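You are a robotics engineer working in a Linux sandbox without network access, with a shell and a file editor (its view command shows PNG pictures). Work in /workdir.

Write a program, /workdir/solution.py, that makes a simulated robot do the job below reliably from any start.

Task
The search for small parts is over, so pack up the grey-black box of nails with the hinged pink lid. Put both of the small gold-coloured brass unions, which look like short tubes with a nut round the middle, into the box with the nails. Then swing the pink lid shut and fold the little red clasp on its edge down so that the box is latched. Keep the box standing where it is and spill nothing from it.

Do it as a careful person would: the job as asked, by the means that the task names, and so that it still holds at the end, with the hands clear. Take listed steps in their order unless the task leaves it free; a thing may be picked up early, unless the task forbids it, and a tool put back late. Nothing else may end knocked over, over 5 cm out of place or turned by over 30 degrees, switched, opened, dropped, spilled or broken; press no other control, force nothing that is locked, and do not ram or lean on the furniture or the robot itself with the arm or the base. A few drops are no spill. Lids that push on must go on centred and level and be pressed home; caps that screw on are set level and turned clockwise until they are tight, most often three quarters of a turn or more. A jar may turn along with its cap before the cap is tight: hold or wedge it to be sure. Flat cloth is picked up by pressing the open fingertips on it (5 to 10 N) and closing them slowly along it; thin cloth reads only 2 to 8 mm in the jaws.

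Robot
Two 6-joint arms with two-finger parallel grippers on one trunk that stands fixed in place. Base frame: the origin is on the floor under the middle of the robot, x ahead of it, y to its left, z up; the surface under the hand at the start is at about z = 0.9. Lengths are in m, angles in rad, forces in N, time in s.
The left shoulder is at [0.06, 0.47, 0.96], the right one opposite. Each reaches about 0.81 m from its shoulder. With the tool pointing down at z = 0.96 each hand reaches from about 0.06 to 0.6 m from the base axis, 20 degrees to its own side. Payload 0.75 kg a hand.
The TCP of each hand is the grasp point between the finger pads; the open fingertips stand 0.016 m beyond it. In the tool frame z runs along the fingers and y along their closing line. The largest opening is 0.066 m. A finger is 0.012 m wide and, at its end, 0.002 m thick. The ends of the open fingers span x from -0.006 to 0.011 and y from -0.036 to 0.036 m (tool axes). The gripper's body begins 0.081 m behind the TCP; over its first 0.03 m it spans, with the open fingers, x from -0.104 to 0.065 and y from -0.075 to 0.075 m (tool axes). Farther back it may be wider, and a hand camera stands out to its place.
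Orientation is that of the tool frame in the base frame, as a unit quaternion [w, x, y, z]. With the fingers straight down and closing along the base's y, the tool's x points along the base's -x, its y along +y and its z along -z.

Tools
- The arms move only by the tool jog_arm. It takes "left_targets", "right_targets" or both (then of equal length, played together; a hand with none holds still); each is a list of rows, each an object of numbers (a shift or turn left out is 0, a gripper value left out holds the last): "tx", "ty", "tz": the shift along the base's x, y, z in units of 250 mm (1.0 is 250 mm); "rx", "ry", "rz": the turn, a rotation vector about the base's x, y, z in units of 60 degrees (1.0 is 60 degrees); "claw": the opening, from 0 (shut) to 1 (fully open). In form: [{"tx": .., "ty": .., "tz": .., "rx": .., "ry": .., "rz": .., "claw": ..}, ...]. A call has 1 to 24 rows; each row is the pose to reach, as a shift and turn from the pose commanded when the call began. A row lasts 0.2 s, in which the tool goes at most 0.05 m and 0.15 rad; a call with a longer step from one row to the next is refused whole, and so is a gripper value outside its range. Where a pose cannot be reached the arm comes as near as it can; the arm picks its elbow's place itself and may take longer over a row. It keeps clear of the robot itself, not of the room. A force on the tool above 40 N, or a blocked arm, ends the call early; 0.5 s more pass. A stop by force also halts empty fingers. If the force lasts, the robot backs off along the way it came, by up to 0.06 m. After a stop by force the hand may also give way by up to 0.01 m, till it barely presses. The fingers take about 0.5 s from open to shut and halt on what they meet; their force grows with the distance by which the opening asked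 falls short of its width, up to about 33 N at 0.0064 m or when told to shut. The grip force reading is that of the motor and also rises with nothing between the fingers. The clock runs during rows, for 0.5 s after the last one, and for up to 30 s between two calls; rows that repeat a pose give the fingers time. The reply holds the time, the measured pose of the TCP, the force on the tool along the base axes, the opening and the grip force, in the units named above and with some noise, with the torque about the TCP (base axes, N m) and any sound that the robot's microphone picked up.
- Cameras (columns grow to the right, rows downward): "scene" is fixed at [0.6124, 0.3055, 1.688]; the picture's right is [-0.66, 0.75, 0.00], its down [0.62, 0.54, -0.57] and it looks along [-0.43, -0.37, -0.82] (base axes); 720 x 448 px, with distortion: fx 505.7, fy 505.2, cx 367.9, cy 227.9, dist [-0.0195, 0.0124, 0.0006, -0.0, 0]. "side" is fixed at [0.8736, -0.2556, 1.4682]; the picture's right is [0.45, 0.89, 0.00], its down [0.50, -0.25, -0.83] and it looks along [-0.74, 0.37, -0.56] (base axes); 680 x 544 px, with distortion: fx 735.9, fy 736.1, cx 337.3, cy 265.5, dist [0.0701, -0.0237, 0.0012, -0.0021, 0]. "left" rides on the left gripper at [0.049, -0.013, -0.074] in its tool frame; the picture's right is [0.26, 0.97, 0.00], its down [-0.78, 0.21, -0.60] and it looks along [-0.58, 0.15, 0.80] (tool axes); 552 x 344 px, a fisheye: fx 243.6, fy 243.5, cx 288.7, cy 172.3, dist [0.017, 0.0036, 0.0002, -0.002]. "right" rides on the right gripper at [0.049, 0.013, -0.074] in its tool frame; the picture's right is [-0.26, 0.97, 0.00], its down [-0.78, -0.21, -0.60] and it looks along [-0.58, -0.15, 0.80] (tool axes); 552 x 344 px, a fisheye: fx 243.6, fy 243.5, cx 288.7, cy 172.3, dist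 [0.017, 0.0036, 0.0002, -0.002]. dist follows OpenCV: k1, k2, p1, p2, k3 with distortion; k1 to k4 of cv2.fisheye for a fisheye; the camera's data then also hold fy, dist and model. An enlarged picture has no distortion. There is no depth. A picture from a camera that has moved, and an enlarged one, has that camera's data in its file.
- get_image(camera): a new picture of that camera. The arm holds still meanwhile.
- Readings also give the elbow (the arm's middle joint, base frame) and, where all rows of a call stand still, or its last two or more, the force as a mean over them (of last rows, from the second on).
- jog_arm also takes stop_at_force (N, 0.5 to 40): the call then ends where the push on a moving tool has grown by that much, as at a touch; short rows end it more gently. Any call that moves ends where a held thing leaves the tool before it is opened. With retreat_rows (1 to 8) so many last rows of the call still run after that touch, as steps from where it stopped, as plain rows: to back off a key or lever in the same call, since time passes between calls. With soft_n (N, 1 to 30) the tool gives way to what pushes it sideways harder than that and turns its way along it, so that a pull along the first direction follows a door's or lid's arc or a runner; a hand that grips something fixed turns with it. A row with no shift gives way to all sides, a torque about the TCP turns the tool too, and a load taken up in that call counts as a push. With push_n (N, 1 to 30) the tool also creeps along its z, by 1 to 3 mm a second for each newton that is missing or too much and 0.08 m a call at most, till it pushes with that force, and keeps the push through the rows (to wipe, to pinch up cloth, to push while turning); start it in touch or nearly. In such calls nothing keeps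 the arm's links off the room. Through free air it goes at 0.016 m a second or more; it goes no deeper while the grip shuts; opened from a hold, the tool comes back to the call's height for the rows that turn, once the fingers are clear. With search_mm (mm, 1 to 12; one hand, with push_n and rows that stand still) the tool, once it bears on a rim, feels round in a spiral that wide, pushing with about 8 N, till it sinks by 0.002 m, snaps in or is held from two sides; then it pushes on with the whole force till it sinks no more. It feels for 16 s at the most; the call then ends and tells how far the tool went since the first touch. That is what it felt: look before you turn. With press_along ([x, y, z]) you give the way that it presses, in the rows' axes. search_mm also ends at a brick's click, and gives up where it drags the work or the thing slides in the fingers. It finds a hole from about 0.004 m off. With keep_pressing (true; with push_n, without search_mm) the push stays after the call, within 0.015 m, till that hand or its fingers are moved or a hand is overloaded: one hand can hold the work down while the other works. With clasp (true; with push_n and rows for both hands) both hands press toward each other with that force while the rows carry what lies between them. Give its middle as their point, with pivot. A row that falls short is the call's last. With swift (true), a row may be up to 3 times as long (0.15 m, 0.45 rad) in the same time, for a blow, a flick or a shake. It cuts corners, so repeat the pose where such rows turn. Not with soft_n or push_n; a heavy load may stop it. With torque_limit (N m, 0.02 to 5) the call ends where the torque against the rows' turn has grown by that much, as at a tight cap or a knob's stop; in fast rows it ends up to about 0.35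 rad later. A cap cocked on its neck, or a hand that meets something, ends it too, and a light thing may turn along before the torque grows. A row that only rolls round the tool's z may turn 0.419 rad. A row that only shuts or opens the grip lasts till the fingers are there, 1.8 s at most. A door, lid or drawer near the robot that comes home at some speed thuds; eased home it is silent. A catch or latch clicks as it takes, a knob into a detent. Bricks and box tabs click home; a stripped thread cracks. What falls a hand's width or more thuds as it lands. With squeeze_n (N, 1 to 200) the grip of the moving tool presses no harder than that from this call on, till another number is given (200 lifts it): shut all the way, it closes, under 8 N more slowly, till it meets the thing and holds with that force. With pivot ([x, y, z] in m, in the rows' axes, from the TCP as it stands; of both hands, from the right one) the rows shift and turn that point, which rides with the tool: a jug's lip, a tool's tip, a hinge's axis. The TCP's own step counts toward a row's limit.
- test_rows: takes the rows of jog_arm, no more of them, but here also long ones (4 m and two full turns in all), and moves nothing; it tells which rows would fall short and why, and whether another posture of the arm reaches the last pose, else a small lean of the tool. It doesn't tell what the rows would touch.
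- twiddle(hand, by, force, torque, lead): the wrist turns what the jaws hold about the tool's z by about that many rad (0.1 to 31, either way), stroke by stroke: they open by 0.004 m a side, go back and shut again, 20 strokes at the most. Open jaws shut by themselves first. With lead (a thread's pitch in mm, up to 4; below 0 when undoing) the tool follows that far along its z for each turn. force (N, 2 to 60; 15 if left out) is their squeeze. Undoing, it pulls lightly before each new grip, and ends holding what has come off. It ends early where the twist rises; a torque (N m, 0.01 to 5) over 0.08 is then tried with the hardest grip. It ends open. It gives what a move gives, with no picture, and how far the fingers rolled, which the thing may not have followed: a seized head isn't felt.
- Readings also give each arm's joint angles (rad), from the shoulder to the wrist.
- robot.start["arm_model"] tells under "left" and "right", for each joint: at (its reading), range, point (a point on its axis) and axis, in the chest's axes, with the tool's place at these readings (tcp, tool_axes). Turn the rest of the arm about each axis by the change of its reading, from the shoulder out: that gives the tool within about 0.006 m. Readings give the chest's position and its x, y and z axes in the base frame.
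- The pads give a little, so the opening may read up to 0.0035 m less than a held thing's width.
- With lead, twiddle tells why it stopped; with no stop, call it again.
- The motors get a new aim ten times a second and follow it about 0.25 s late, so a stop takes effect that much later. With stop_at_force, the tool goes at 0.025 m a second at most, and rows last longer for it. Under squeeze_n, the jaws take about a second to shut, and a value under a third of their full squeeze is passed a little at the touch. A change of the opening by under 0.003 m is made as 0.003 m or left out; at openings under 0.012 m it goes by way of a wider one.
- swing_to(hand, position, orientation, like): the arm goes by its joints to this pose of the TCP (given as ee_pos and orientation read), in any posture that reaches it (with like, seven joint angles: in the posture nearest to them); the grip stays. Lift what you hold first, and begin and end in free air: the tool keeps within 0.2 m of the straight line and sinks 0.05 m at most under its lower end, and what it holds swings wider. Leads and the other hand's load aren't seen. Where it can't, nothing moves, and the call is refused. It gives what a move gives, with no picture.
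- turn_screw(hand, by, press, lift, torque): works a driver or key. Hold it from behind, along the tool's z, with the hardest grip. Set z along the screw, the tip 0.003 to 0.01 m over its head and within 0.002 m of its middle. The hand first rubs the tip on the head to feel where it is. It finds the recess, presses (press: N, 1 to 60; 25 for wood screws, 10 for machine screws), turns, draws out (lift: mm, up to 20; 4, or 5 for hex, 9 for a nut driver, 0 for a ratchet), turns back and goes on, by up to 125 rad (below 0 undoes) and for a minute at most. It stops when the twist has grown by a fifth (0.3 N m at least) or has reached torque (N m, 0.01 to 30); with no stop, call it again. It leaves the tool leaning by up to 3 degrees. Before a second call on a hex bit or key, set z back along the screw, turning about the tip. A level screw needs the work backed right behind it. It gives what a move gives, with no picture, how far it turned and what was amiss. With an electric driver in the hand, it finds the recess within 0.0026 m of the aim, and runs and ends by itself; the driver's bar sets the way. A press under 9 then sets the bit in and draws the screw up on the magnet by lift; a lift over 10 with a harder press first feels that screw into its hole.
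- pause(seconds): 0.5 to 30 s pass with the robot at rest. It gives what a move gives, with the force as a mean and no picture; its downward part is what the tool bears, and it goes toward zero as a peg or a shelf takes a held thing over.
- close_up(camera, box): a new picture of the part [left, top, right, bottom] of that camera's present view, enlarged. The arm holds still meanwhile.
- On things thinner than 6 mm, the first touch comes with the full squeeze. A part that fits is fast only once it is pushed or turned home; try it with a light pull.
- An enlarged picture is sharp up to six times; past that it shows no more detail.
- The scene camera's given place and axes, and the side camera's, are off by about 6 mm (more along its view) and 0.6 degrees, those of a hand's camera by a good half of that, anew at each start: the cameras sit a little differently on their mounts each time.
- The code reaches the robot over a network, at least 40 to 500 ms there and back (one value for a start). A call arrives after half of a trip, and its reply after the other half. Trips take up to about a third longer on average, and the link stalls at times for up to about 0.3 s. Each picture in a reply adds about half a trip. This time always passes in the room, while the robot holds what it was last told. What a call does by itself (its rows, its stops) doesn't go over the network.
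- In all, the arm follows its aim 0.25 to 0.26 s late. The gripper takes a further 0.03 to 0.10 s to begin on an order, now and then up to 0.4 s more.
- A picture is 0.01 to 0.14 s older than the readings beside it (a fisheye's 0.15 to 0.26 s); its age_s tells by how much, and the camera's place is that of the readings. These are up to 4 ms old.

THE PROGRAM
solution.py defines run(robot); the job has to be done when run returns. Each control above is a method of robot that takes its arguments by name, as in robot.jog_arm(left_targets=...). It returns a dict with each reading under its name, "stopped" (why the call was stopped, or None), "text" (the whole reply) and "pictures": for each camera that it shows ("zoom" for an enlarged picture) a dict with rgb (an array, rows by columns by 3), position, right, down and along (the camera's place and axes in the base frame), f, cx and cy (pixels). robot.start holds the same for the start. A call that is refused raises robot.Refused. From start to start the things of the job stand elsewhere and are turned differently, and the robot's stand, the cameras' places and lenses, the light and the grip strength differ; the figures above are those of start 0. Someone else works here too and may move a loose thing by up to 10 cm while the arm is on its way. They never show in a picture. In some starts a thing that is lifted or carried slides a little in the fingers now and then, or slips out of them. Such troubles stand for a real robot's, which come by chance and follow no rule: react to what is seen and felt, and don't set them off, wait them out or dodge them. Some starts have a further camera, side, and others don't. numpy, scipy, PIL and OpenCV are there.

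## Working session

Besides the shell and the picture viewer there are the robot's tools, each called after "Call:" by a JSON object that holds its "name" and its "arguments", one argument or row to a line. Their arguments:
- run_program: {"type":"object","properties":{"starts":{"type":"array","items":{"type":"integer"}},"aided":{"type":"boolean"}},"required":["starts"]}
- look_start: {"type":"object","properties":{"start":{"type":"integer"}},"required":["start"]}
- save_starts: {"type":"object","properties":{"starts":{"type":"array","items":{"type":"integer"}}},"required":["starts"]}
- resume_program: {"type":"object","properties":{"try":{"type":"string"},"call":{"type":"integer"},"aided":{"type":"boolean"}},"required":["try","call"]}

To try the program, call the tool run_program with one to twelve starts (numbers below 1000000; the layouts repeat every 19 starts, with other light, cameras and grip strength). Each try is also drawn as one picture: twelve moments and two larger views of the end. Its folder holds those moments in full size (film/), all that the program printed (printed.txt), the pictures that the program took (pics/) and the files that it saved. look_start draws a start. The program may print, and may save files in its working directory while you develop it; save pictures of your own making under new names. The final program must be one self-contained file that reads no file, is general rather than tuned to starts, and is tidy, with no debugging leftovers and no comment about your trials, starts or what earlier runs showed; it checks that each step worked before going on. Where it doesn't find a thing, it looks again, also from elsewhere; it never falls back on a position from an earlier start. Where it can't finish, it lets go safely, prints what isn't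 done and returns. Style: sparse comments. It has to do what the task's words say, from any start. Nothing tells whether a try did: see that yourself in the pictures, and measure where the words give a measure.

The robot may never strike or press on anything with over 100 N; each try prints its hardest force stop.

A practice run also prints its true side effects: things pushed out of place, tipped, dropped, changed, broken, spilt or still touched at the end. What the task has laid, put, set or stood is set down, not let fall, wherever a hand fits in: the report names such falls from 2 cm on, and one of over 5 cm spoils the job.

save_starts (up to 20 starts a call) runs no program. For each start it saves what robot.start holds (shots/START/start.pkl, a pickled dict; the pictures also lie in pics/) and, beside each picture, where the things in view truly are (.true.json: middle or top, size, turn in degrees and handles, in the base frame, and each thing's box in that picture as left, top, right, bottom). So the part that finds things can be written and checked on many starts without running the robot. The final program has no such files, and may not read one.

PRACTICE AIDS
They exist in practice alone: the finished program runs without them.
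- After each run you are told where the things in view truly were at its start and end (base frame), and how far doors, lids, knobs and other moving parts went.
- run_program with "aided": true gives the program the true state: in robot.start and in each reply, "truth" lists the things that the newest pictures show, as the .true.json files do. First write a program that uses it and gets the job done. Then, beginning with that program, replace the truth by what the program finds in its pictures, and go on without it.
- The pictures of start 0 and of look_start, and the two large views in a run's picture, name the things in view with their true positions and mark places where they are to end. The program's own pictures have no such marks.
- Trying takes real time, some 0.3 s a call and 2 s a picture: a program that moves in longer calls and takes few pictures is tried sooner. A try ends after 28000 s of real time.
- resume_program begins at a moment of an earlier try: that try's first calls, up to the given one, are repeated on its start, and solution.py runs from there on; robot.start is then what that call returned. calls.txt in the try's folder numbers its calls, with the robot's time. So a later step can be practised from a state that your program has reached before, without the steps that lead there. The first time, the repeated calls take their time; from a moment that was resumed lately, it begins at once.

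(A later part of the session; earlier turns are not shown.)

```bash
cd /workdir; wc -l src/*.py; cat mk.sh; cat dev/x_fast.py; cat src/a_core.py
```

```text
  407 src/a_core.py
  262 src/b_arm.py
  434 src/c_job.py
 1103 total
#!/bin/bash
cd /workdir; (cat src/a_core.py src/b_arm.py src/c_job.py; echo "VERBOSE=${1:-0}"; cat dev/dbg.py $2 dev/wrap.py) > solution.py; python3 -c "import ast;ast.parse(open('solution.py').read())"
SWEEP=5.9
CREEP=0.003
"""Packs the two brass unions into the nail box, shuts its lid and latches the clasp."""
import itertools
from collections import namedtuple

import cv2
import numpy as np
from scipy.ndimage import map_coordinates
from scipy.spatial.transform import Rotation

X, Y, UP = np.eye(3)
BENCH = 0.9

# Box frame: origin on the bench under the middle of the box, x toward the hinge.
BODY = np.array([0.0446, 0.1025, 0.034])
HINGE = np.array([0.046, 0.0, 0.035])
CLASP = np.array([-0.0445, 0.0, 0.044])
LID_TOP, LID_OPEN = 0.048, np.radians(166)
UNION_LENGTH, UNION_WIDTH = 0.024, 0.013
CARRY_HEIGHT, RELEASE_HEIGHT = 0.048, 0.022
SWEEP = 1.5

# Hand poses are those of the point between the fingertips, TIP in the tool frame.
TIP = np.array([0.004, 0.0, 0.016])
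MAX_OPENING, FULL_SQUEEZE = 0.066, 200
CREEP = 0.002  # step per row while touching the box; a jolt would shake its contents about
FRICTION_LAG = np.array([0.0025, 0.0185, 0.006, 0.003, 0.0035, 0.002])

Spot = namedtuple("Spot", "middle axis doubt")
Fit = namedtuple("Fit", "score good visible shift spread")


class Trouble(Exception):
    pass


def unit(v):
    v = np.asarray(v, float)
    return v / np.linalg.norm(v, axis=-1, keepdims=True)


def rot(v):
    return cv2.Rodrigues(np.asarray(v, float))[0]


def rotvec(R):
    return Rotation.from_matrix(R).as_rotvec()


def frame(z, y):
    z = unit(z)
    y = unit(y - z * np.dot(y, z))
    return np.column_stack([np.cross(y, z), y, z])


def between(a, b, step, turn=0.1):
    """Poses from a (left out) to b."""
    shift, spin = b[0] - a[0], rotvec(b[1] @ a[1].T)
    n = int(max(np.linalg.norm(shift) / step, np.linalg.norm(spin) / turn)) + 1
    return [(a[0] + shift * i / n, rot(spin * i / n) @ a[1]) for i in range(1, n + 1)]


# ---------------------------------------------------------------- shapes

def rounded(half_x, half_y, radius, z, shift=0.0):
    angle = (np.arange(4)[:, None] + np.linspace(0, 1, 6)) * np.pi / 2
    x = np.array([[1], [-1], [-1], [1]]) * (half_x - radius) + radius * np.cos(angle)
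    y = np.array([[1], [1], [-1], [-1]]) * (half_y - radius) + radius * np.sin(angle)
    return np.column_stack([x.ravel() + shift, y.ravel(), np.full(x.size, z)])


def swung(points, angle):
    return (points - HINGE) @ rot(Y * angle).T + HINGE


def outline(points, eye):
    """Samples of a convex body's silhouette, with their tangents and outward directions."""
    middle = points.mean(0)
    local = (points - eye) @ frame(middle - eye, unit([0.1, 1, 0.2]))
    hull = points[cv2.convexHull((1000 * local[:, :2] / local[:, 2:]).astype(np.float32), returnPoints=False).ravel()]
    sides = np.roll(hull, -1, 0) - hull
    ends = np.r_[0, np.cumsum(np.linalg.norm(sides, axis=1))]
    along = np.arange(0.002, ends[-1], 0.004)
    k = np.searchsorted(ends, along) - 1
    samples = hull[k] + unit(sides[k]) * (along - ends[k])[:, None]
    return np.stack([samples, unit(sides[k]), unit(samples - middle)])


def box_edges(eye, lid_angle):
    lid = np.vstack([rounded(0.044, 0.103, 0.0123, 0.0368, 0.0012), rounded(0.044, 0.103, 0.0123, 0.0468, 0.0012),
                     rounded(0.0428, 0.1018, 0.0111, 0.048, 0.0012)])
    lid = outline(swung(lid, lid_angle), eye)
    if lid_angle == 0:
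        return lid
    rim = outline(rounded(BODY[0], BODY[1], 0.0125, BODY[2]), eye)
    return np.concatenate([lid[:, lid[0, :, 0] > HINGE[0] + 0.01], rim[:, rim[0, :, 0] < HINGE[0] - 0.01]], 1)


def finger_edges(opening):
    """The edges of both fingertips as the hand camera sees them, measured from TIP."""
    back, across = np.linspace(0.002, 0.03, 14), np.linspace(0.0015, 0.0085, 6)
    lines = [([0.0049, 0.0016, 0], [0.204, 0.425, -1], [1, 1, 0.6], back),
             ([-0.0051, 0, 0], [-0.357, 0.099, -1], [-1, -1, 0], back),
             ([-0.0051, 0, 0], X, [0, -1, 1], across)]
    rows = [(start + Y * opening / 2 + t * np.array(way), unit(way), unit(out))
            for start, way, out, steps in lines for t in steps]
    one = np.array(rows).transpose(1, 0, 2)
    return np.concatenate([one, one * [1, -1, 1]], 1)


def finger_points(opening, grow=0.0):
    """Points on the outside of each finger, measured from TIP."""
    back = np.array([0, 0.004, 0.009, 0.015, 0.022, 0.03, 0.04, 0.05, 0.062, 0.074])
    knots = [0, 0.035, 0.05, 0.074]
    low = np.interp(back, knots, [-0.005, -0.018, -0.024, -0.028]) - grow
    high = np.interp(back, knots, [0.005, 0.012, 0.022, 0.032]) + grow
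    outer = np.interp(back, knots, [0.0016, 0.017, 0.022, 0.023]) + grow
    one = np.vstack([np.column_stack([x, opening / 2 + y, grow - back])
                     for x in (low, high) for y in (0 * back - grow, outer)])
    return one, one * [1, -1, 1]


PALM = np.array([[x, side * y, z] for side in (1, -1) for z in (-0.092, -0.127)
                 for x, y in ((-0.108, 0.03), (-0.07, 0.03), (-0.03, 0.04), (-0.024, 0.075), (0.028, 0.075), (0.035, 0.04))]
                + [[x, side * 0.025, z] for side in (1, 0, -1) for x, z in ((0.045, -0.08), (0.066, -0.092), (0.06, -0.115))])


def gap_to(points, low, high):
    outside = np.maximum(low - points, points - high)
    return (np.linalg.norm(np.maximum(outside, 0), axis=1) + np.minimum(outside.max(1), 0)).min()


def gap_to_lid(points, lid_angle):
    shut = swung(points, -lid_angle)
    return min(gap_to(shut, [-0.044, -0.103, 0.036], [0.046, 0.103, 0.048]),
               gap_to(shut, [-0.067, -0.013, 0.03], [-0.044, 0.013, 0.046]))


def gap_to_box(points, lid_angle):
    return min(gap_to(points, BODY * [-1, -1, 0], BODY), gap_to_lid(points, lid_angle))


def gap_to_walls(points, lid_angle):
    quarter = np.column_stack([np.abs(points[:, :2]), points[:, 2]])
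    return min(gap_to(quarter, [BODY[0] - 0.004, 0, 0], BODY), gap_to(quarter, [0, BODY[1] - 0.005, 0], BODY),
               gap_to_lid(points, lid_angle))


# ---------------------------------------------------------------- seeing

class View:
    def __init__(self, picture):
        self.rgb = picture["rgb"].astype(np.float32)
        self.p = np.array(picture["position"], float)
        axes = np.column_stack([picture["right"], picture["down"], picture["along"]])
        self.R = Rotation.from_matrix(axes).as_matrix()
        self.f = np.array([picture["f"], picture.get("fy", picture["f"])], float)
        self.c = np.array([picture["cx"], picture["cy"]], float)
        self.fisheye = picture.get("model") == "fisheye"
        self.dist = np.array(picture.get("dist", np.zeros(5)), float)
        rows, columns = np.indices(self.rgb.shape[:2])
        black_rim = (np.hypot(columns - self.c[0], rows - self.c[1]) > self.f[0]) & (self.rgb.max(2) < 6)
        self.hidden = cv2.dilate((black_rim & self.fisheye).astype(np.uint8), np.ones((11, 11), np.uint8))

    def pixels(self, local):
        x, y, z = np.moveaxis(local, -1, 0)
        d = self.dist
        if self.fisheye:
            r = np.hypot(x, y) + 1e-12
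            t = np.arctan2(r, z)
            k = t * np.polyval([d[3], d[2], d[1], d[0], 1], t * t) / r
            return np.stack([x * k, y * k], -1) * self.f + self.c
        x, y = x / np.maximum(z, 1e-3), y / np.maximum(z, 1e-3)
        r2 = np.minimum(x * x + y * y, 1.5)
        k = np.polyval([d[4], d[1], d[0], 1], r2)
        return np.stack([x * k + 2 * d[2] * x * y + d[3] * (r2 + 2 * x * x),
                         y * k + 2 * d[3] * x * y + d[2] * (r2 + 2 * y * y)], -1) * self.f + self.c

    def project(self, points):
        return self.pixels((points - self.p) @ self.R)

    def rays(self, uv):
        K = np.array([[self.f[0], 0, self.c[0]], [0, self.f[1], self.c[1]], [0, 0, 1]])
        undo = cv2.fisheye.undistortPoints if self.fisheye else cv2.undistortPoints
        xy = undo(np.array(uv, float).reshape(-1, 1, 2), K, self.dist).reshape(-1, 2)
        return unit(np.column_stack([xy, np.ones(len(xy))])) @ self.R.T

    def colours(self, blur):
        return np.moveaxis(cv2.GaussianBlur(self.rgb, (0, 0), blur), -1, 0)

    def pink(self):
        r, g, b = self.colours(1)
        return (r > 150) & ((r - g > 0.07 * r) | (r > 245)) & (r - g < 0.5 * r) & (np.abs(g - b) < 0.12 * r)

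    def share(self, mask, points):
        """The part of these points, among those in sight, that falls on the mask."""
        uv = self.project(points)
        in_sight = sample(self.hidden, uv, 0, 1) == 0
        return sample(mask.astype(np.uint8), uv, 0)[in_sight].sum() / (in_sight.sum() + 3)

    def bright_red(self):
        return (3 * self.rgb[..., 0] - self.rgb[..., 1] - self.rgb[..., 2]) / 8

    def dark(self):
        return -self.rgb.mean(2) / 2.5


def sample(image, uv, order=1, outside=0.0):
    return map_coordinates(image, [uv[..., 1], uv[..., 0]], order=order, cval=outside)


class EdgeFit:
    """Finds the camera's pose from a model's edges, as a shift and turn from a guess."""

    def __init__(self, view, image, edges, p, R, spread):
        self.view, self.edges, self.p, self.R, self.prior = view, edges, p, R, np.linalg.inv(spread)
        self.image = cv2.GaussianBlur(image, (0, 0), 0.7)

    def pixels(self, points, d):
        return self.view.pixels((points - self.p - d[:3]) @ (rot(d[3:]) @ self.R))

    def lines(self, d):
        points, along, out = self.edges(self.p + d[:3])
        uv = self.pixels(points, d)
        tangent = unit(self.pixels(points + 1e-4 * along, d) - uv)
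        normal = tangent[:, ::-1] * [1, -1]
        normal *= np.sign(np.sum((self.pixels(points + 1e-4 * out, d) - uv) * normal, 1))[:, None]
        return points, uv, tangent, normal

    def misses(self, points, uv, normal, d):
        """How far each edge lies from uv, in pixels, and how that changes with the pose."""
        miss = [np.sum((self.pixels(points, d + e) - uv) * normal, 1) for e in 1e-5 * np.eye(7, 6, -1)]
        return miss[0], (np.array(miss[1:]) - miss[0]).T / 1e-5

    def guesses(self):
        """Random search from coarse to fine, for poses that put the edges on steps in the picture."""
        points, uv, _, normal = (a[::2] for a in self.lines(np.zeros(6)))
        J = self.misses(points, uv, normal, np.zeros(6))[1]
        rng, seeds = np.random.default_rng(0), np.zeros((1, 6))
        for blur, stride, keep in ((5, np.inf, 64), (4, 4, 40), (3, 4, 24), (2.5, 2.5, 12), (2, 2, 8), (1.5, 1, 5)):
            root = np.linalg.cholesky(np.linalg.inv(J.T @ J / len(J) / stride ** 2 + self.prior))
            d = seeds[:, None] + np.linspace(0, 2, 4000 // len(seeds))[:, None] ** 0.4 * (
                rng.standard_normal((len(seeds), 4000 // len(seeds), 6)) @ root.T)
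            flat = d.reshape(-1, 6)
            uv = self.view.pixels((points - self.p - flat[:, None, :3]) @ (Rotation.from_rotvec(flat[:, 3:]).as_matrix() @ self.R))
            slopes = np.gradient(blur * cv2.GaussianBlur(self.image, (0, 0), blur))
            gy, gx = (sample(g * (self.view.hidden == 0), uv, 0) for g in slopes)
            score = np.clip(-gx * normal[:, 0] - gy * normal[:, 1], -2, 8).sum(1) - np.sum(flat @ self.prior * flat, 1)
            if len(seeds) > 1:
                winners = score.reshape(d.shape[:2]).argmax(1) + np.arange(len(seeds)) * d.shape[1]
                flat, score = flat[winners], score[winners]
            seeds = flat[np.argsort(-score)[:keep]]
        return seeds

    def measure(self, d, reach):
        points, uv, tangent, normal = self.lines(d)
        steps = np.arange(-reach - 1, reach + 1.1, 0.5)
        across = uv[:, None] + steps[:, None] * normal[:, None]
        profile = sum(sample(self.image, across + k * tangent[:, None]) for k in (-1.5, 0, 1.5)) / 3
        hidden = sample(self.view.hidden, across, 0, 1) > 0
        drop = -np.gradient(profile, 0.5, axis=1) * ~hidden
        k = 1 + np.argmax((drop * np.exp(-0.5 * (steps / (reach + 1)) ** 2))[:, 1:-1], 1)
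        a, b, c = (drop[np.arange(len(k)), k + i] for i in (-1, 0, 1))
        offset = steps[k] + 0.5 * np.clip(0.5 * (a - c) / np.minimum(a - 2 * b + c, -1e-6), -1, 1)
        visible = ~hidden[:, len(steps) // 2]
        ok = visible & (b > 1)
        return points[ok], (uv + offset[:, None] * normal)[ok], normal[ok], b[ok], visible.sum()

    def refine(self, d):
        for reach in (7, 5, 3, 3, 2, 2):
            points, uv, normal, strength, visible = self.measure(d, reach)
            noise = np.hypot(0.5, 0.0004 * self.view.f[0] / np.linalg.norm(points - self.p, axis=1))
            scale = np.maximum(noise, reach / 3)
            for _ in range(3):
                miss, J = self.misses(points, uv, normal, d)
                weight = 0.25 / (1 + (miss / scale) ** 2) ** 2 / scale ** 2
                H = J.T @ (J * weight[:, None]) + self.prior
                d = d - np.linalg.solve(H, J.T @ (weight * miss) + self.prior @ d)
        miss = np.abs(miss) / (1.6 * noise)
        score = np.sum(np.minimum(strength, 8) / (1 + miss ** 4)) - 2 * d @ self.prior @ d
        return Fit(score, np.sum(miss < 1), visible, d, np.linalg.inv(H))

    def best(self):
        return max((self.refine(d) for d in self.guesses()), key=lambda fit: fit.score)


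class Belief:
    """Kalman filter over each arm's joint offsets and camera mount, and the pose of the box."""

    ARM = [0.015, 0.025, 0.03, 0.035, 0.045, 0.045] + [0.004] * 3 + [0.007] * 3

    def __init__(self):
        self.x = np.r_[np.zeros(26), BENCH, 0.0]
        self.P = np.diag(np.square(self.ARM * 2 + [0, 0, 0.004, 0]))

    def box(self, x=None):
        x = self.x if x is None else x
        return x[24:27], rot(UP * x[27])

    def to_base(self, points):
        p, R = self.box()
        return p + np.asarray(points, float) @ R.T

    def to_box(self, points):
        p, R = self.box()
        return (points - p) @ R

    def loosen(self, where, by):
        self.P[where, where] += np.square(by)

    def box_may_have_moved(self, by):
        self.loosen([24, 25, 27], [by, by, 6 * by])

    def put_box(self, x, y, yaw):
        self.x[[24, 25, 27]] = x, y, yaw
        self.box_may_have_moved(0.01)

    def doubt_arm(self, first):
        self.loosen(first + np.arange(6), 0.5 * np.array(self.ARM[:6]))

    def slopes(self, function):
        here = function(self.x)
        return np.array([(function(self.x + e) - here) / 1e-5 for e in 1e-5 * np.eye(len(self.x))]).T

    def learn(self, miss, noise):
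        """Takes in that the number miss(x) is zero, within this noise."""
        a = self.slopes(miss)
        gain = self.P @ a / (a @ self.P @ a + noise ** 2)
        self.x, self.P = self.x - gain * miss(self.x), self.P - np.outer(gain, a @ self.P)

    def fit(self, view, image, edges, camera, slack, least):
        """Fits the edges from camera(x), the camera's pose in their frame, and learns from a good fit."""
        p, R = camera(self.x)

        def shift(x):
            p2, R2 = camera(x)
            return np.r_[p2 - p, rotvec(R2 @ R.T)]

        A = self.slopes(shift)
        known = A @ self.P @ A.T
        spread = known + np.diag(np.square(np.repeat(slack, 3)))
        _, good, visible, d, after = EdgeFit(view, image, edges, p, R, spread).best()
        if good < max(least, 0.78 * visible) or d @ np.linalg.solve(spread, d) > 40:
            return False
        wanted = known @ np.linalg.solve(spread, d)
        for _ in range(2):
            self.x = self.x + self.P @ A.T @ np.linalg.solve(known, wanted - shift(self.x))
        gain = self.P @ A.T @ np.linalg.inv(spread)
        self.P = self.P - gain @ (spread - after) @ gain.T
        return True


def locate_box(views, bench, lid_angle):
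    """Rough x, y and yaw of the box, from the pink of its lid and the rust of its nails."""
    cell, half = 0.004, 42
    grid = np.stack(np.meshgrid(np.arange(0, 0.85, cell), np.arange(-0.7, 0.7, cell), indexing="ij"), -1)
    pink, rust = np.zeros((2,) + grid.shape[:2], np.float32)
    for view in views:
        (r, g, b), is_pink = view.colours(1), view.pink()
        is_rust = (r > b + 2) & (r > g) & (r > 70) & ~is_pink
        for layer, mask, z in ((pink, is_pink, 0.045), (rust, is_rust, 0.018)):
            uv = view.project(np.dstack([grid, np.full(grid.shape[:2], bench + z)]))
            layer += sample(mask.astype(np.float32), uv)
    patch = np.stack(np.mgrid[-half:half + 1, -half:half + 1], -1) * cell
    lid_x = swung(UP * 0.042, lid_angle)[0]
    best = (0, None)
    for yaw in np.radians(np.arange(-180, 180, 3)):
        u, v = np.moveaxis(patch @ rot(UP * yaw)[:2, :2], -1, 0)
        off_lid = np.maximum(np.abs(u - lid_x) - 0.044, np.abs(v) - 0.103)
        lid, body = off_lid < 0, (np.abs(u) < 0.04) & (np.abs(v) < 0.1)
        shape = lid - 0.5 * (~lid & (off_lid < 0.02))
        score = (cv2.matchTemplate(np.minimum(pink, 1.2), shape.astype(np.float32), cv2.TM_CCORR) / lid.sum()
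                 + 0.2 * cv2.matchTemplate(np.minimum(rust, 1), body.astype(np.float32), cv2.TM_CCORR) / body.sum())
        i, j = np.unravel_index(score.argmax(), score.shape)
        if score[i, j] > max(best[0], 0.4):
            best = (score[i, j], (*grid[i + half, j + half], yaw))
    return best[1]


def gold_spots(view, height):
    """Union-sized patches of brass, taken to lie at this height."""
    r, g, b = view.colours(0.7)
    warm = (r + g) / 2
    gold = (warm - b > 0.26 * warm + 6) & (g > 0.65 * r) & (g < 1.1 * r)
    joined = cv2.morphologyEx(gold.astype(np.uint8), cv2.MORPH_CLOSE, np.ones((5, 5), np.uint8))
    count, labels, stats, centres = cv2.connectedComponentsWithStats(joined)
    spots = []
    for k in range(1, count):
        ray = view.rays(centres[k])[0]
        if ray[2] > -0.35 or stats[k, 4] < 10:
            continue
        depth = (height - view.p[2]) / ray[2]
        area = stats[k, 4] * (depth / view.f[0]) ** 2
        if not 6e-5 < area < 5e-4:
            continue
        patch = labels == k
        richness = np.percentile(1 - b[patch] / warm[patch], 80)
        rays = view.rays(np.argwhere(patch)[:, ::-1])
        flat = rays * (depth / (rays @ ray))[:, None] - ray * depth
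        _, sizes, axes = np.linalg.svd(flat - flat.mean(0), full_matrices=False)
        length, width = sizes[:2] * np.sqrt(12 / len(flat))
        if richness > 0.4 and 0.01 < length < 0.034 and 0.005 < width < 0.02:
            size = 2 * int(0.012 * view.f[0] / depth) + 3
            around = (cv2.dilate(patch.astype(np.uint8), np.ones((size, size), np.uint8)) > 0) & ~patch
            doubt = 10 * max(0, 0.55 - richness) + 3 * np.mean(g[around] > 130) + abs(np.log(area / 2.5e-4))
            spots.append(Spot(view.p + ray * depth, unit(np.cross(np.cross(ray, axes[0]), UP)), doubt))
    return spots
```

```bash
cd /workdir; cat src/b_arm.py
```

```text
# ---------------------------------------------------------------- moving

class Arm:
    """One arm's kinematics and readings, and the pose that it was last told."""

    def __init__(self, start, side, belief):
        self.side, self.belief = side, belief
        self.first = 0 if side == "left" else 12
        model = start["arm_model"][side]
        chest, origin = np.array(start["chest axes"], float).T, np.array(start["chest position"], float)
        self.joints = [i for i, axis in enumerate(model["axis"]) if np.linalg.norm(axis) > 0.5]
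        self.zero, self.limits, points, axes = (
            np.array(model[key], float)[self.joints] for key in ("at", "range", "point", "axis"))
        self.points, self.axes = points @ chest.T + origin, unit(axes @ chest.T)
        self.tool = Rotation.from_matrix(chest @ np.array(model["tool_axes"], float).T).as_matrix()
        self.tip = chest @ model["tcp"] + origin + self.tool @ TIP
        self.base, self.shoulder = self.points[0], self.points[1]
        self.read(start)
        self.aim, self.told, self.claw = self.q, self.chain(self.q)[:2], 1.0
        self.lens = View(start["pictures"][side])
        self.lens.hidden[:15] = 1
        self.mount = (self.lens.p - self.told[0]) @ self.told[1], self.told[1].T @ self.lens.R
        self.hide_fingers(self.lens, MAX_OPENING, 0.004)

    def read(self, reply):
        self.q = np.array(reply[self.side + "_joint angles"], float)[self.joints]
        self.opening = reply[self.side + "_grip_width"]
        self.force = np.array(reply[self.side + "_force"], float)

    def chain(self, q):
        R, t, points, axes = np.eye(3), np.zeros(3), [], []
        for point, axis, angle in zip(self.points, self.axes, q - self.zero):
            points.append(R @ point + t)
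            axes.append(R @ axis)
            R = R @ rot(axis * angle)
            t = points[-1] - R @ point
        return R @ self.tip + t, R @ self.tool, np.array(points), np.array(axes)

    def pose(self, q=None, x=None):
        x = self.belief.x if x is None else x
        return self.chain((self.q if q is None else q) + x[self.first:self.first + 6])[:2]

    def camera_on_hand(self, x):
        error = x[self.first + 6:self.first + 12]
        return self.mount[0] + error[:3], rot(error[3:]) @ self.mount[1]

    def camera(self, x):
        (p, R), (cp, cR) = self.pose(x=x), self.camera_on_hand(x)
        return p + R @ cp, R @ cR

    def hide_fingers(self, view, opening, margin):
        view.p, view.R = self.camera_on_hand(self.belief.x)
        for points in finger_points(opening, margin):
            cv2.fillConvexPoly(view.hidden, cv2.convexHull(view.project(points).astype(np.int32)), 1)

    def unseen(self, points, p, R):
        """The part of these points that the camera would miss from this pose of the open hand."""
        return sample(self.lens.hidden, self.lens.project((points - p) @ R), 0, 1).mean()

    def solve(self, p, R, q=None):
        """Joint readings that put the fingertips at this pose, or None if that is out of easy reach."""
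        offsets, fresh = self.belief.x[self.first:self.first + 6], q is None
        if fresh:
            q = self.zero.copy()
            old, new = self.points[4] - self.base, p - 0.216 * R[:, 2] - self.base
            q[0] += np.arctan2(np.cross(old, new)[2], old[:2] @ new[:2]) * self.axes[0, 2]
            q[1:] = 0.1, 1.3, 0, 1.4, 0
            _, R0, _, axes = self.chain(q)
            q[5] = np.arctan2(np.cross(R0[:, 0], R[:, 0]) @ axes[5], R0[:, 0] @ R[:, 0])
        q = q + offsets
        for _ in range(25):
            p0, R0, points, axes = self.chain(q)
            miss = np.r_[p - p0, cv2.Rodrigues(R @ R0.T)[0].ravel()]
            if np.abs(miss).max() < 1e-4:
                q = q - offsets
                if fresh:
                    q[5] = (q[5] + np.pi) % (2 * np.pi) - np.pi
                inside = np.all((q > self.limits[:, 0] + 0.07) & (q < self.limits[:, 1] - 0.07))
                return q if inside and q[2] > 0.6 and q[4] > 0.2 else None
            J = np.vstack([np.cross(axes, p0 - points).T, axes.T])
            step = J.T @ np.linalg.solve(J @ J.T + 1e-5 * np.eye(6), miss)
            q = q + step * min(1, 0.5 / np.abs(step).max())
        return None

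    def strain(self, poses):
        """How awkward the worst of these poses is; infinite if the arm cannot pass through them."""
        q, worst = None, 0.0
        for p, R in poses:
            q = self.solve(p, R, q)
            if q is None or q[2] < 0.7 or q[4] < 0.3 or abs(q[5]) > 2.85:
                return np.inf
            worst = max(worst, 4 * max(0, 1.05 - q[2]) + 2 * max(0, 0.6 - q[4]) + 0.1 * abs(q[5]))
        return worst

    def path(self, poses, step, turn=0.1):
        """Joint readings along straight lines through these poses."""
        path, last = [self.q], self.pose()
        for pose in poses:
            for p, R in between(last, pose, step, turn):
                q = self.solve(p, R, path[-1])
                if q is not None:
                    path.append(q)
            last = pose
        if np.linalg.norm(self.pose(path[-1])[0] - last[0]) > 0.002:
            raise Trouble(f"the {self.side} arm cannot reach a pose that it needs")
        return path[1:] or path

    def aims(self, path):
        """Leads each joint by the lag that its friction causes."""
        aims, last, way = [], self.q, np.zeros(6)
        for q in path:
            moves = np.abs(q - last) > 0.002
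            way, last = np.where(moves, np.sign(q - last), way), np.where(moves, q, last)
            aims.append(q + way * FRICTION_LAG)
        return aims

    def assume(self, aim):
        self.aim, self.told = aim, self.chain(aim)[:2]

    def row(self, pose, claw):
        shift = (pose[0] - pose[1] @ TIP - self.told[0] + self.told[1] @ TIP) / 0.25
        spin = rotvec(pose[1] @ self.told[1].T) / (np.pi / 3)
        return dict(zip(("tx", "ty", "tz", "rx", "ry", "rz", "claw"), map(float, (*shift, *spin, claw))))


class Body:
    """The robot: its calls, its pictures and the belief that they build up."""

    def __init__(self, robot):
        self.robot, self.belief = robot, Belief()
        self.arms = [Arm(robot.start, side, self.belief) for side in ("left", "right")]
        self.fixed = [name for name in ("scene", "side") if name in robot.start["pictures"]]
        self.lid_angle, self.lid_touched, self.heard = LID_OPEN, False, ""

    @property
    def bench(self):
        return self.belief.x[26]

    def take(self, reply):
        for arm in self.arms:
            arm.read(reply)
        self.heard += "".join(line for line in reply["text"].split("\n") if line.startswith("heard"))
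        return reply

    def drive(self, aims, hold=1, claws=None, **options):
        """Plays lists of joint aims, one list an arm. Returns False if the robot stopped early."""
        poses = {arm: [arm.told] + [arm.chain(q)[:2] for q in qs] for arm, qs in aims.items()}
        rows = []
        for i in range(max(map(len, aims.values()))):
            parts = {arm: between(ps[min(i, len(ps) - 1)], ps[min(i + 1, len(ps) - 1)], 0.042, 0.13)
                     for arm, ps in poses.items()}
            for k in range(max(map(len, parts.values()))):
                rows.append({arm: (ps[min(k, len(ps) - 1)], claws[i] / MAX_OPENING if claws else arm.claw) for arm, ps in parts.items()})
        rows += rows[-1:] * hold
        for i in range(0, len(rows), 22):
            part = rows[i:i + 22]
            reply = self.take(self.robot.jog_arm(
                **{arm.side + "_targets": [arm.row(*row[arm]) for row in part] for arm in aims}, **options))
            for arm in aims:
                arm.aim, (arm.told, arm.claw) = aims[arm][-1], part[-1][arm]
                if reply["stopped"]:
                    arm.assume(arm.q)
            if reply["stopped"]:
                return False
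        return True

    def follow(self, paths, free=True, **options):
        aims = {arm: arm.aims(path) for arm, path in paths.items()}
        if not self.drive(aims, **options):
            return False
        if free:
            for arm, path in paths.items():
                arm.assume(arm.aim + 0.8 * (arm.q - path[-1]))
        return True

    def move(self, arm, poses, step=0.015, tolerance=None, **options):
        if not self.follow({arm: arm.path(poses, step)}, **options):
            return False
        for _ in range(4 if tolerance else 0):
            if np.linalg.norm(arm.pose()[0] - poses[-1][0]) < tolerance:
                break
            if not self.follow({arm: arm.path(poses[-1:], 0.005)}, **options):
                return False
        return True

    def overhead(self, arm, p, R):
        """A path to this pose that keeps well over everything on the bench."""
        level = self.bench + 0.11
        p0, R0 = arm.pose()
        path = arm.path([(p0 + UP * (level - p0[2]), R0)], 0.02) if p0[2] < level - 0.02 else [arm.q]
        above = p + UP * max(0, level - p[2])
        q0, q1 = path[-1], arm.solve(above, R)
        if q1 is None:
            raise Trouble(f"the {arm.side} arm cannot reach a pose that it needs")
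        p0 = arm.pose(q0)[0]
        n = int(max(np.linalg.norm(above - p0) / 0.025, np.abs(q1 - q0).max() / 0.1)) + 1
        for s in np.arange(1, n + 1) / n:
            q = q0 + s * (q1 - q0)
            straight = arm.solve(p0 + s * (above - p0), arm.pose(q)[1], q)
            path.append(q if straight is None else straight)
        return path

    def travel(self, arm, p, R, opening=None, tolerance=0.004):
        path = self.overhead(arm, p, R)
        if opening is not None:
            arm.claw = opening / MAX_OPENING
        if not (self.follow({arm: path}) and self.move(arm, [(p, R)], tolerance=tolerance)):
            raise Trouble(f"the {arm.side} arm was stopped on its way")

    def grip(self, arm, opening, squeeze=FULL_SQUEEZE):
        arm.claw = min(1.0, opening / MAX_OPENING)
        rows = [arm.row(arm.told, arm.claw)] * 3
        self.take(self.robot.jog_arm(**{arm.side + "_targets": rows}, squeeze_n=squeeze))

    def ease(self, arm, aim):
        n = int(np.linalg.norm(arm.chain(aim)[0] - arm.told[0]) / CREEP) + 1
        return self.drive({arm: list(np.linspace(arm.aim, aim, n + 1)[1:])})

    def press(self, arm, depth):
        """Lowers the aim of a hand that already bears on something."""
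        p, R = arm.pose(arm.aim)
        aim = arm.solve(p - depth * UP, R, arm.aim)
        return aim is None or self.ease(arm, aim)

    def park(self, *arms):
        paths = {}
        for arm in arms:
            p = np.array([arm.base[0] + 0.22, 0.85 * arm.base[1], self.bench + 0.2])
            if np.linalg.norm(arm.pose()[0] - p) > 0.04:
                paths[arm] = self.overhead(arm, p, frame(-UP, Y))
        if paths and not self.follow(paths):
            raise Trouble("an arm was stopped on its way back")

    def picture(self, name):
        return View(self.robot.get_image(camera=name)["pictures"][name])

    def look(self, arm, least=30):
        """A hand camera's picture, which also refines the belief; tells whether the box was found in it."""
        view, belief = self.picture(arm.side), self.belief
        if arm.opening > MAX_OPENING - 0.002:
            edges = finger_edges(arm.opening)
            belief.fit(view, view.dark(), lambda eye: edges, arm.camera_on_hand, (0.0005, 0.001), 35)
        arm.hide_fingers(view, arm.opening, 0.002)
        view.p, view.R = arm.camera(belief.x)
        top = np.array(list(itertools.product(np.linspace(-0.03, 0.03, 7), np.linspace(-0.08, 0.08, 17), [LID_TOP])))
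        if self.lid_touched:
            light = view.colours(2)[0] > 160
            share, angle = max((view.share(light, belief.to_base(swung(top, angle))), angle) for angle in (0, LID_OPEN))
            if share > 0.6:
                self.lid_angle = angle

        def camera(x):
            (p, R), (box_p, box_R) = arm.camera(x), belief.box(x)
            return (p - box_p) @ box_R, box_R.T @ R

        belief.loosen(np.arange(6) + arm.first, 0.0007)
        found = belief.fit(view, view.bright_red(), lambda eye: box_edges(eye, self.lid_angle),
                           camera, (0.0006, 0.002), least)
        view.p, view.R = arm.camera(belief.x)
        return view, found
```

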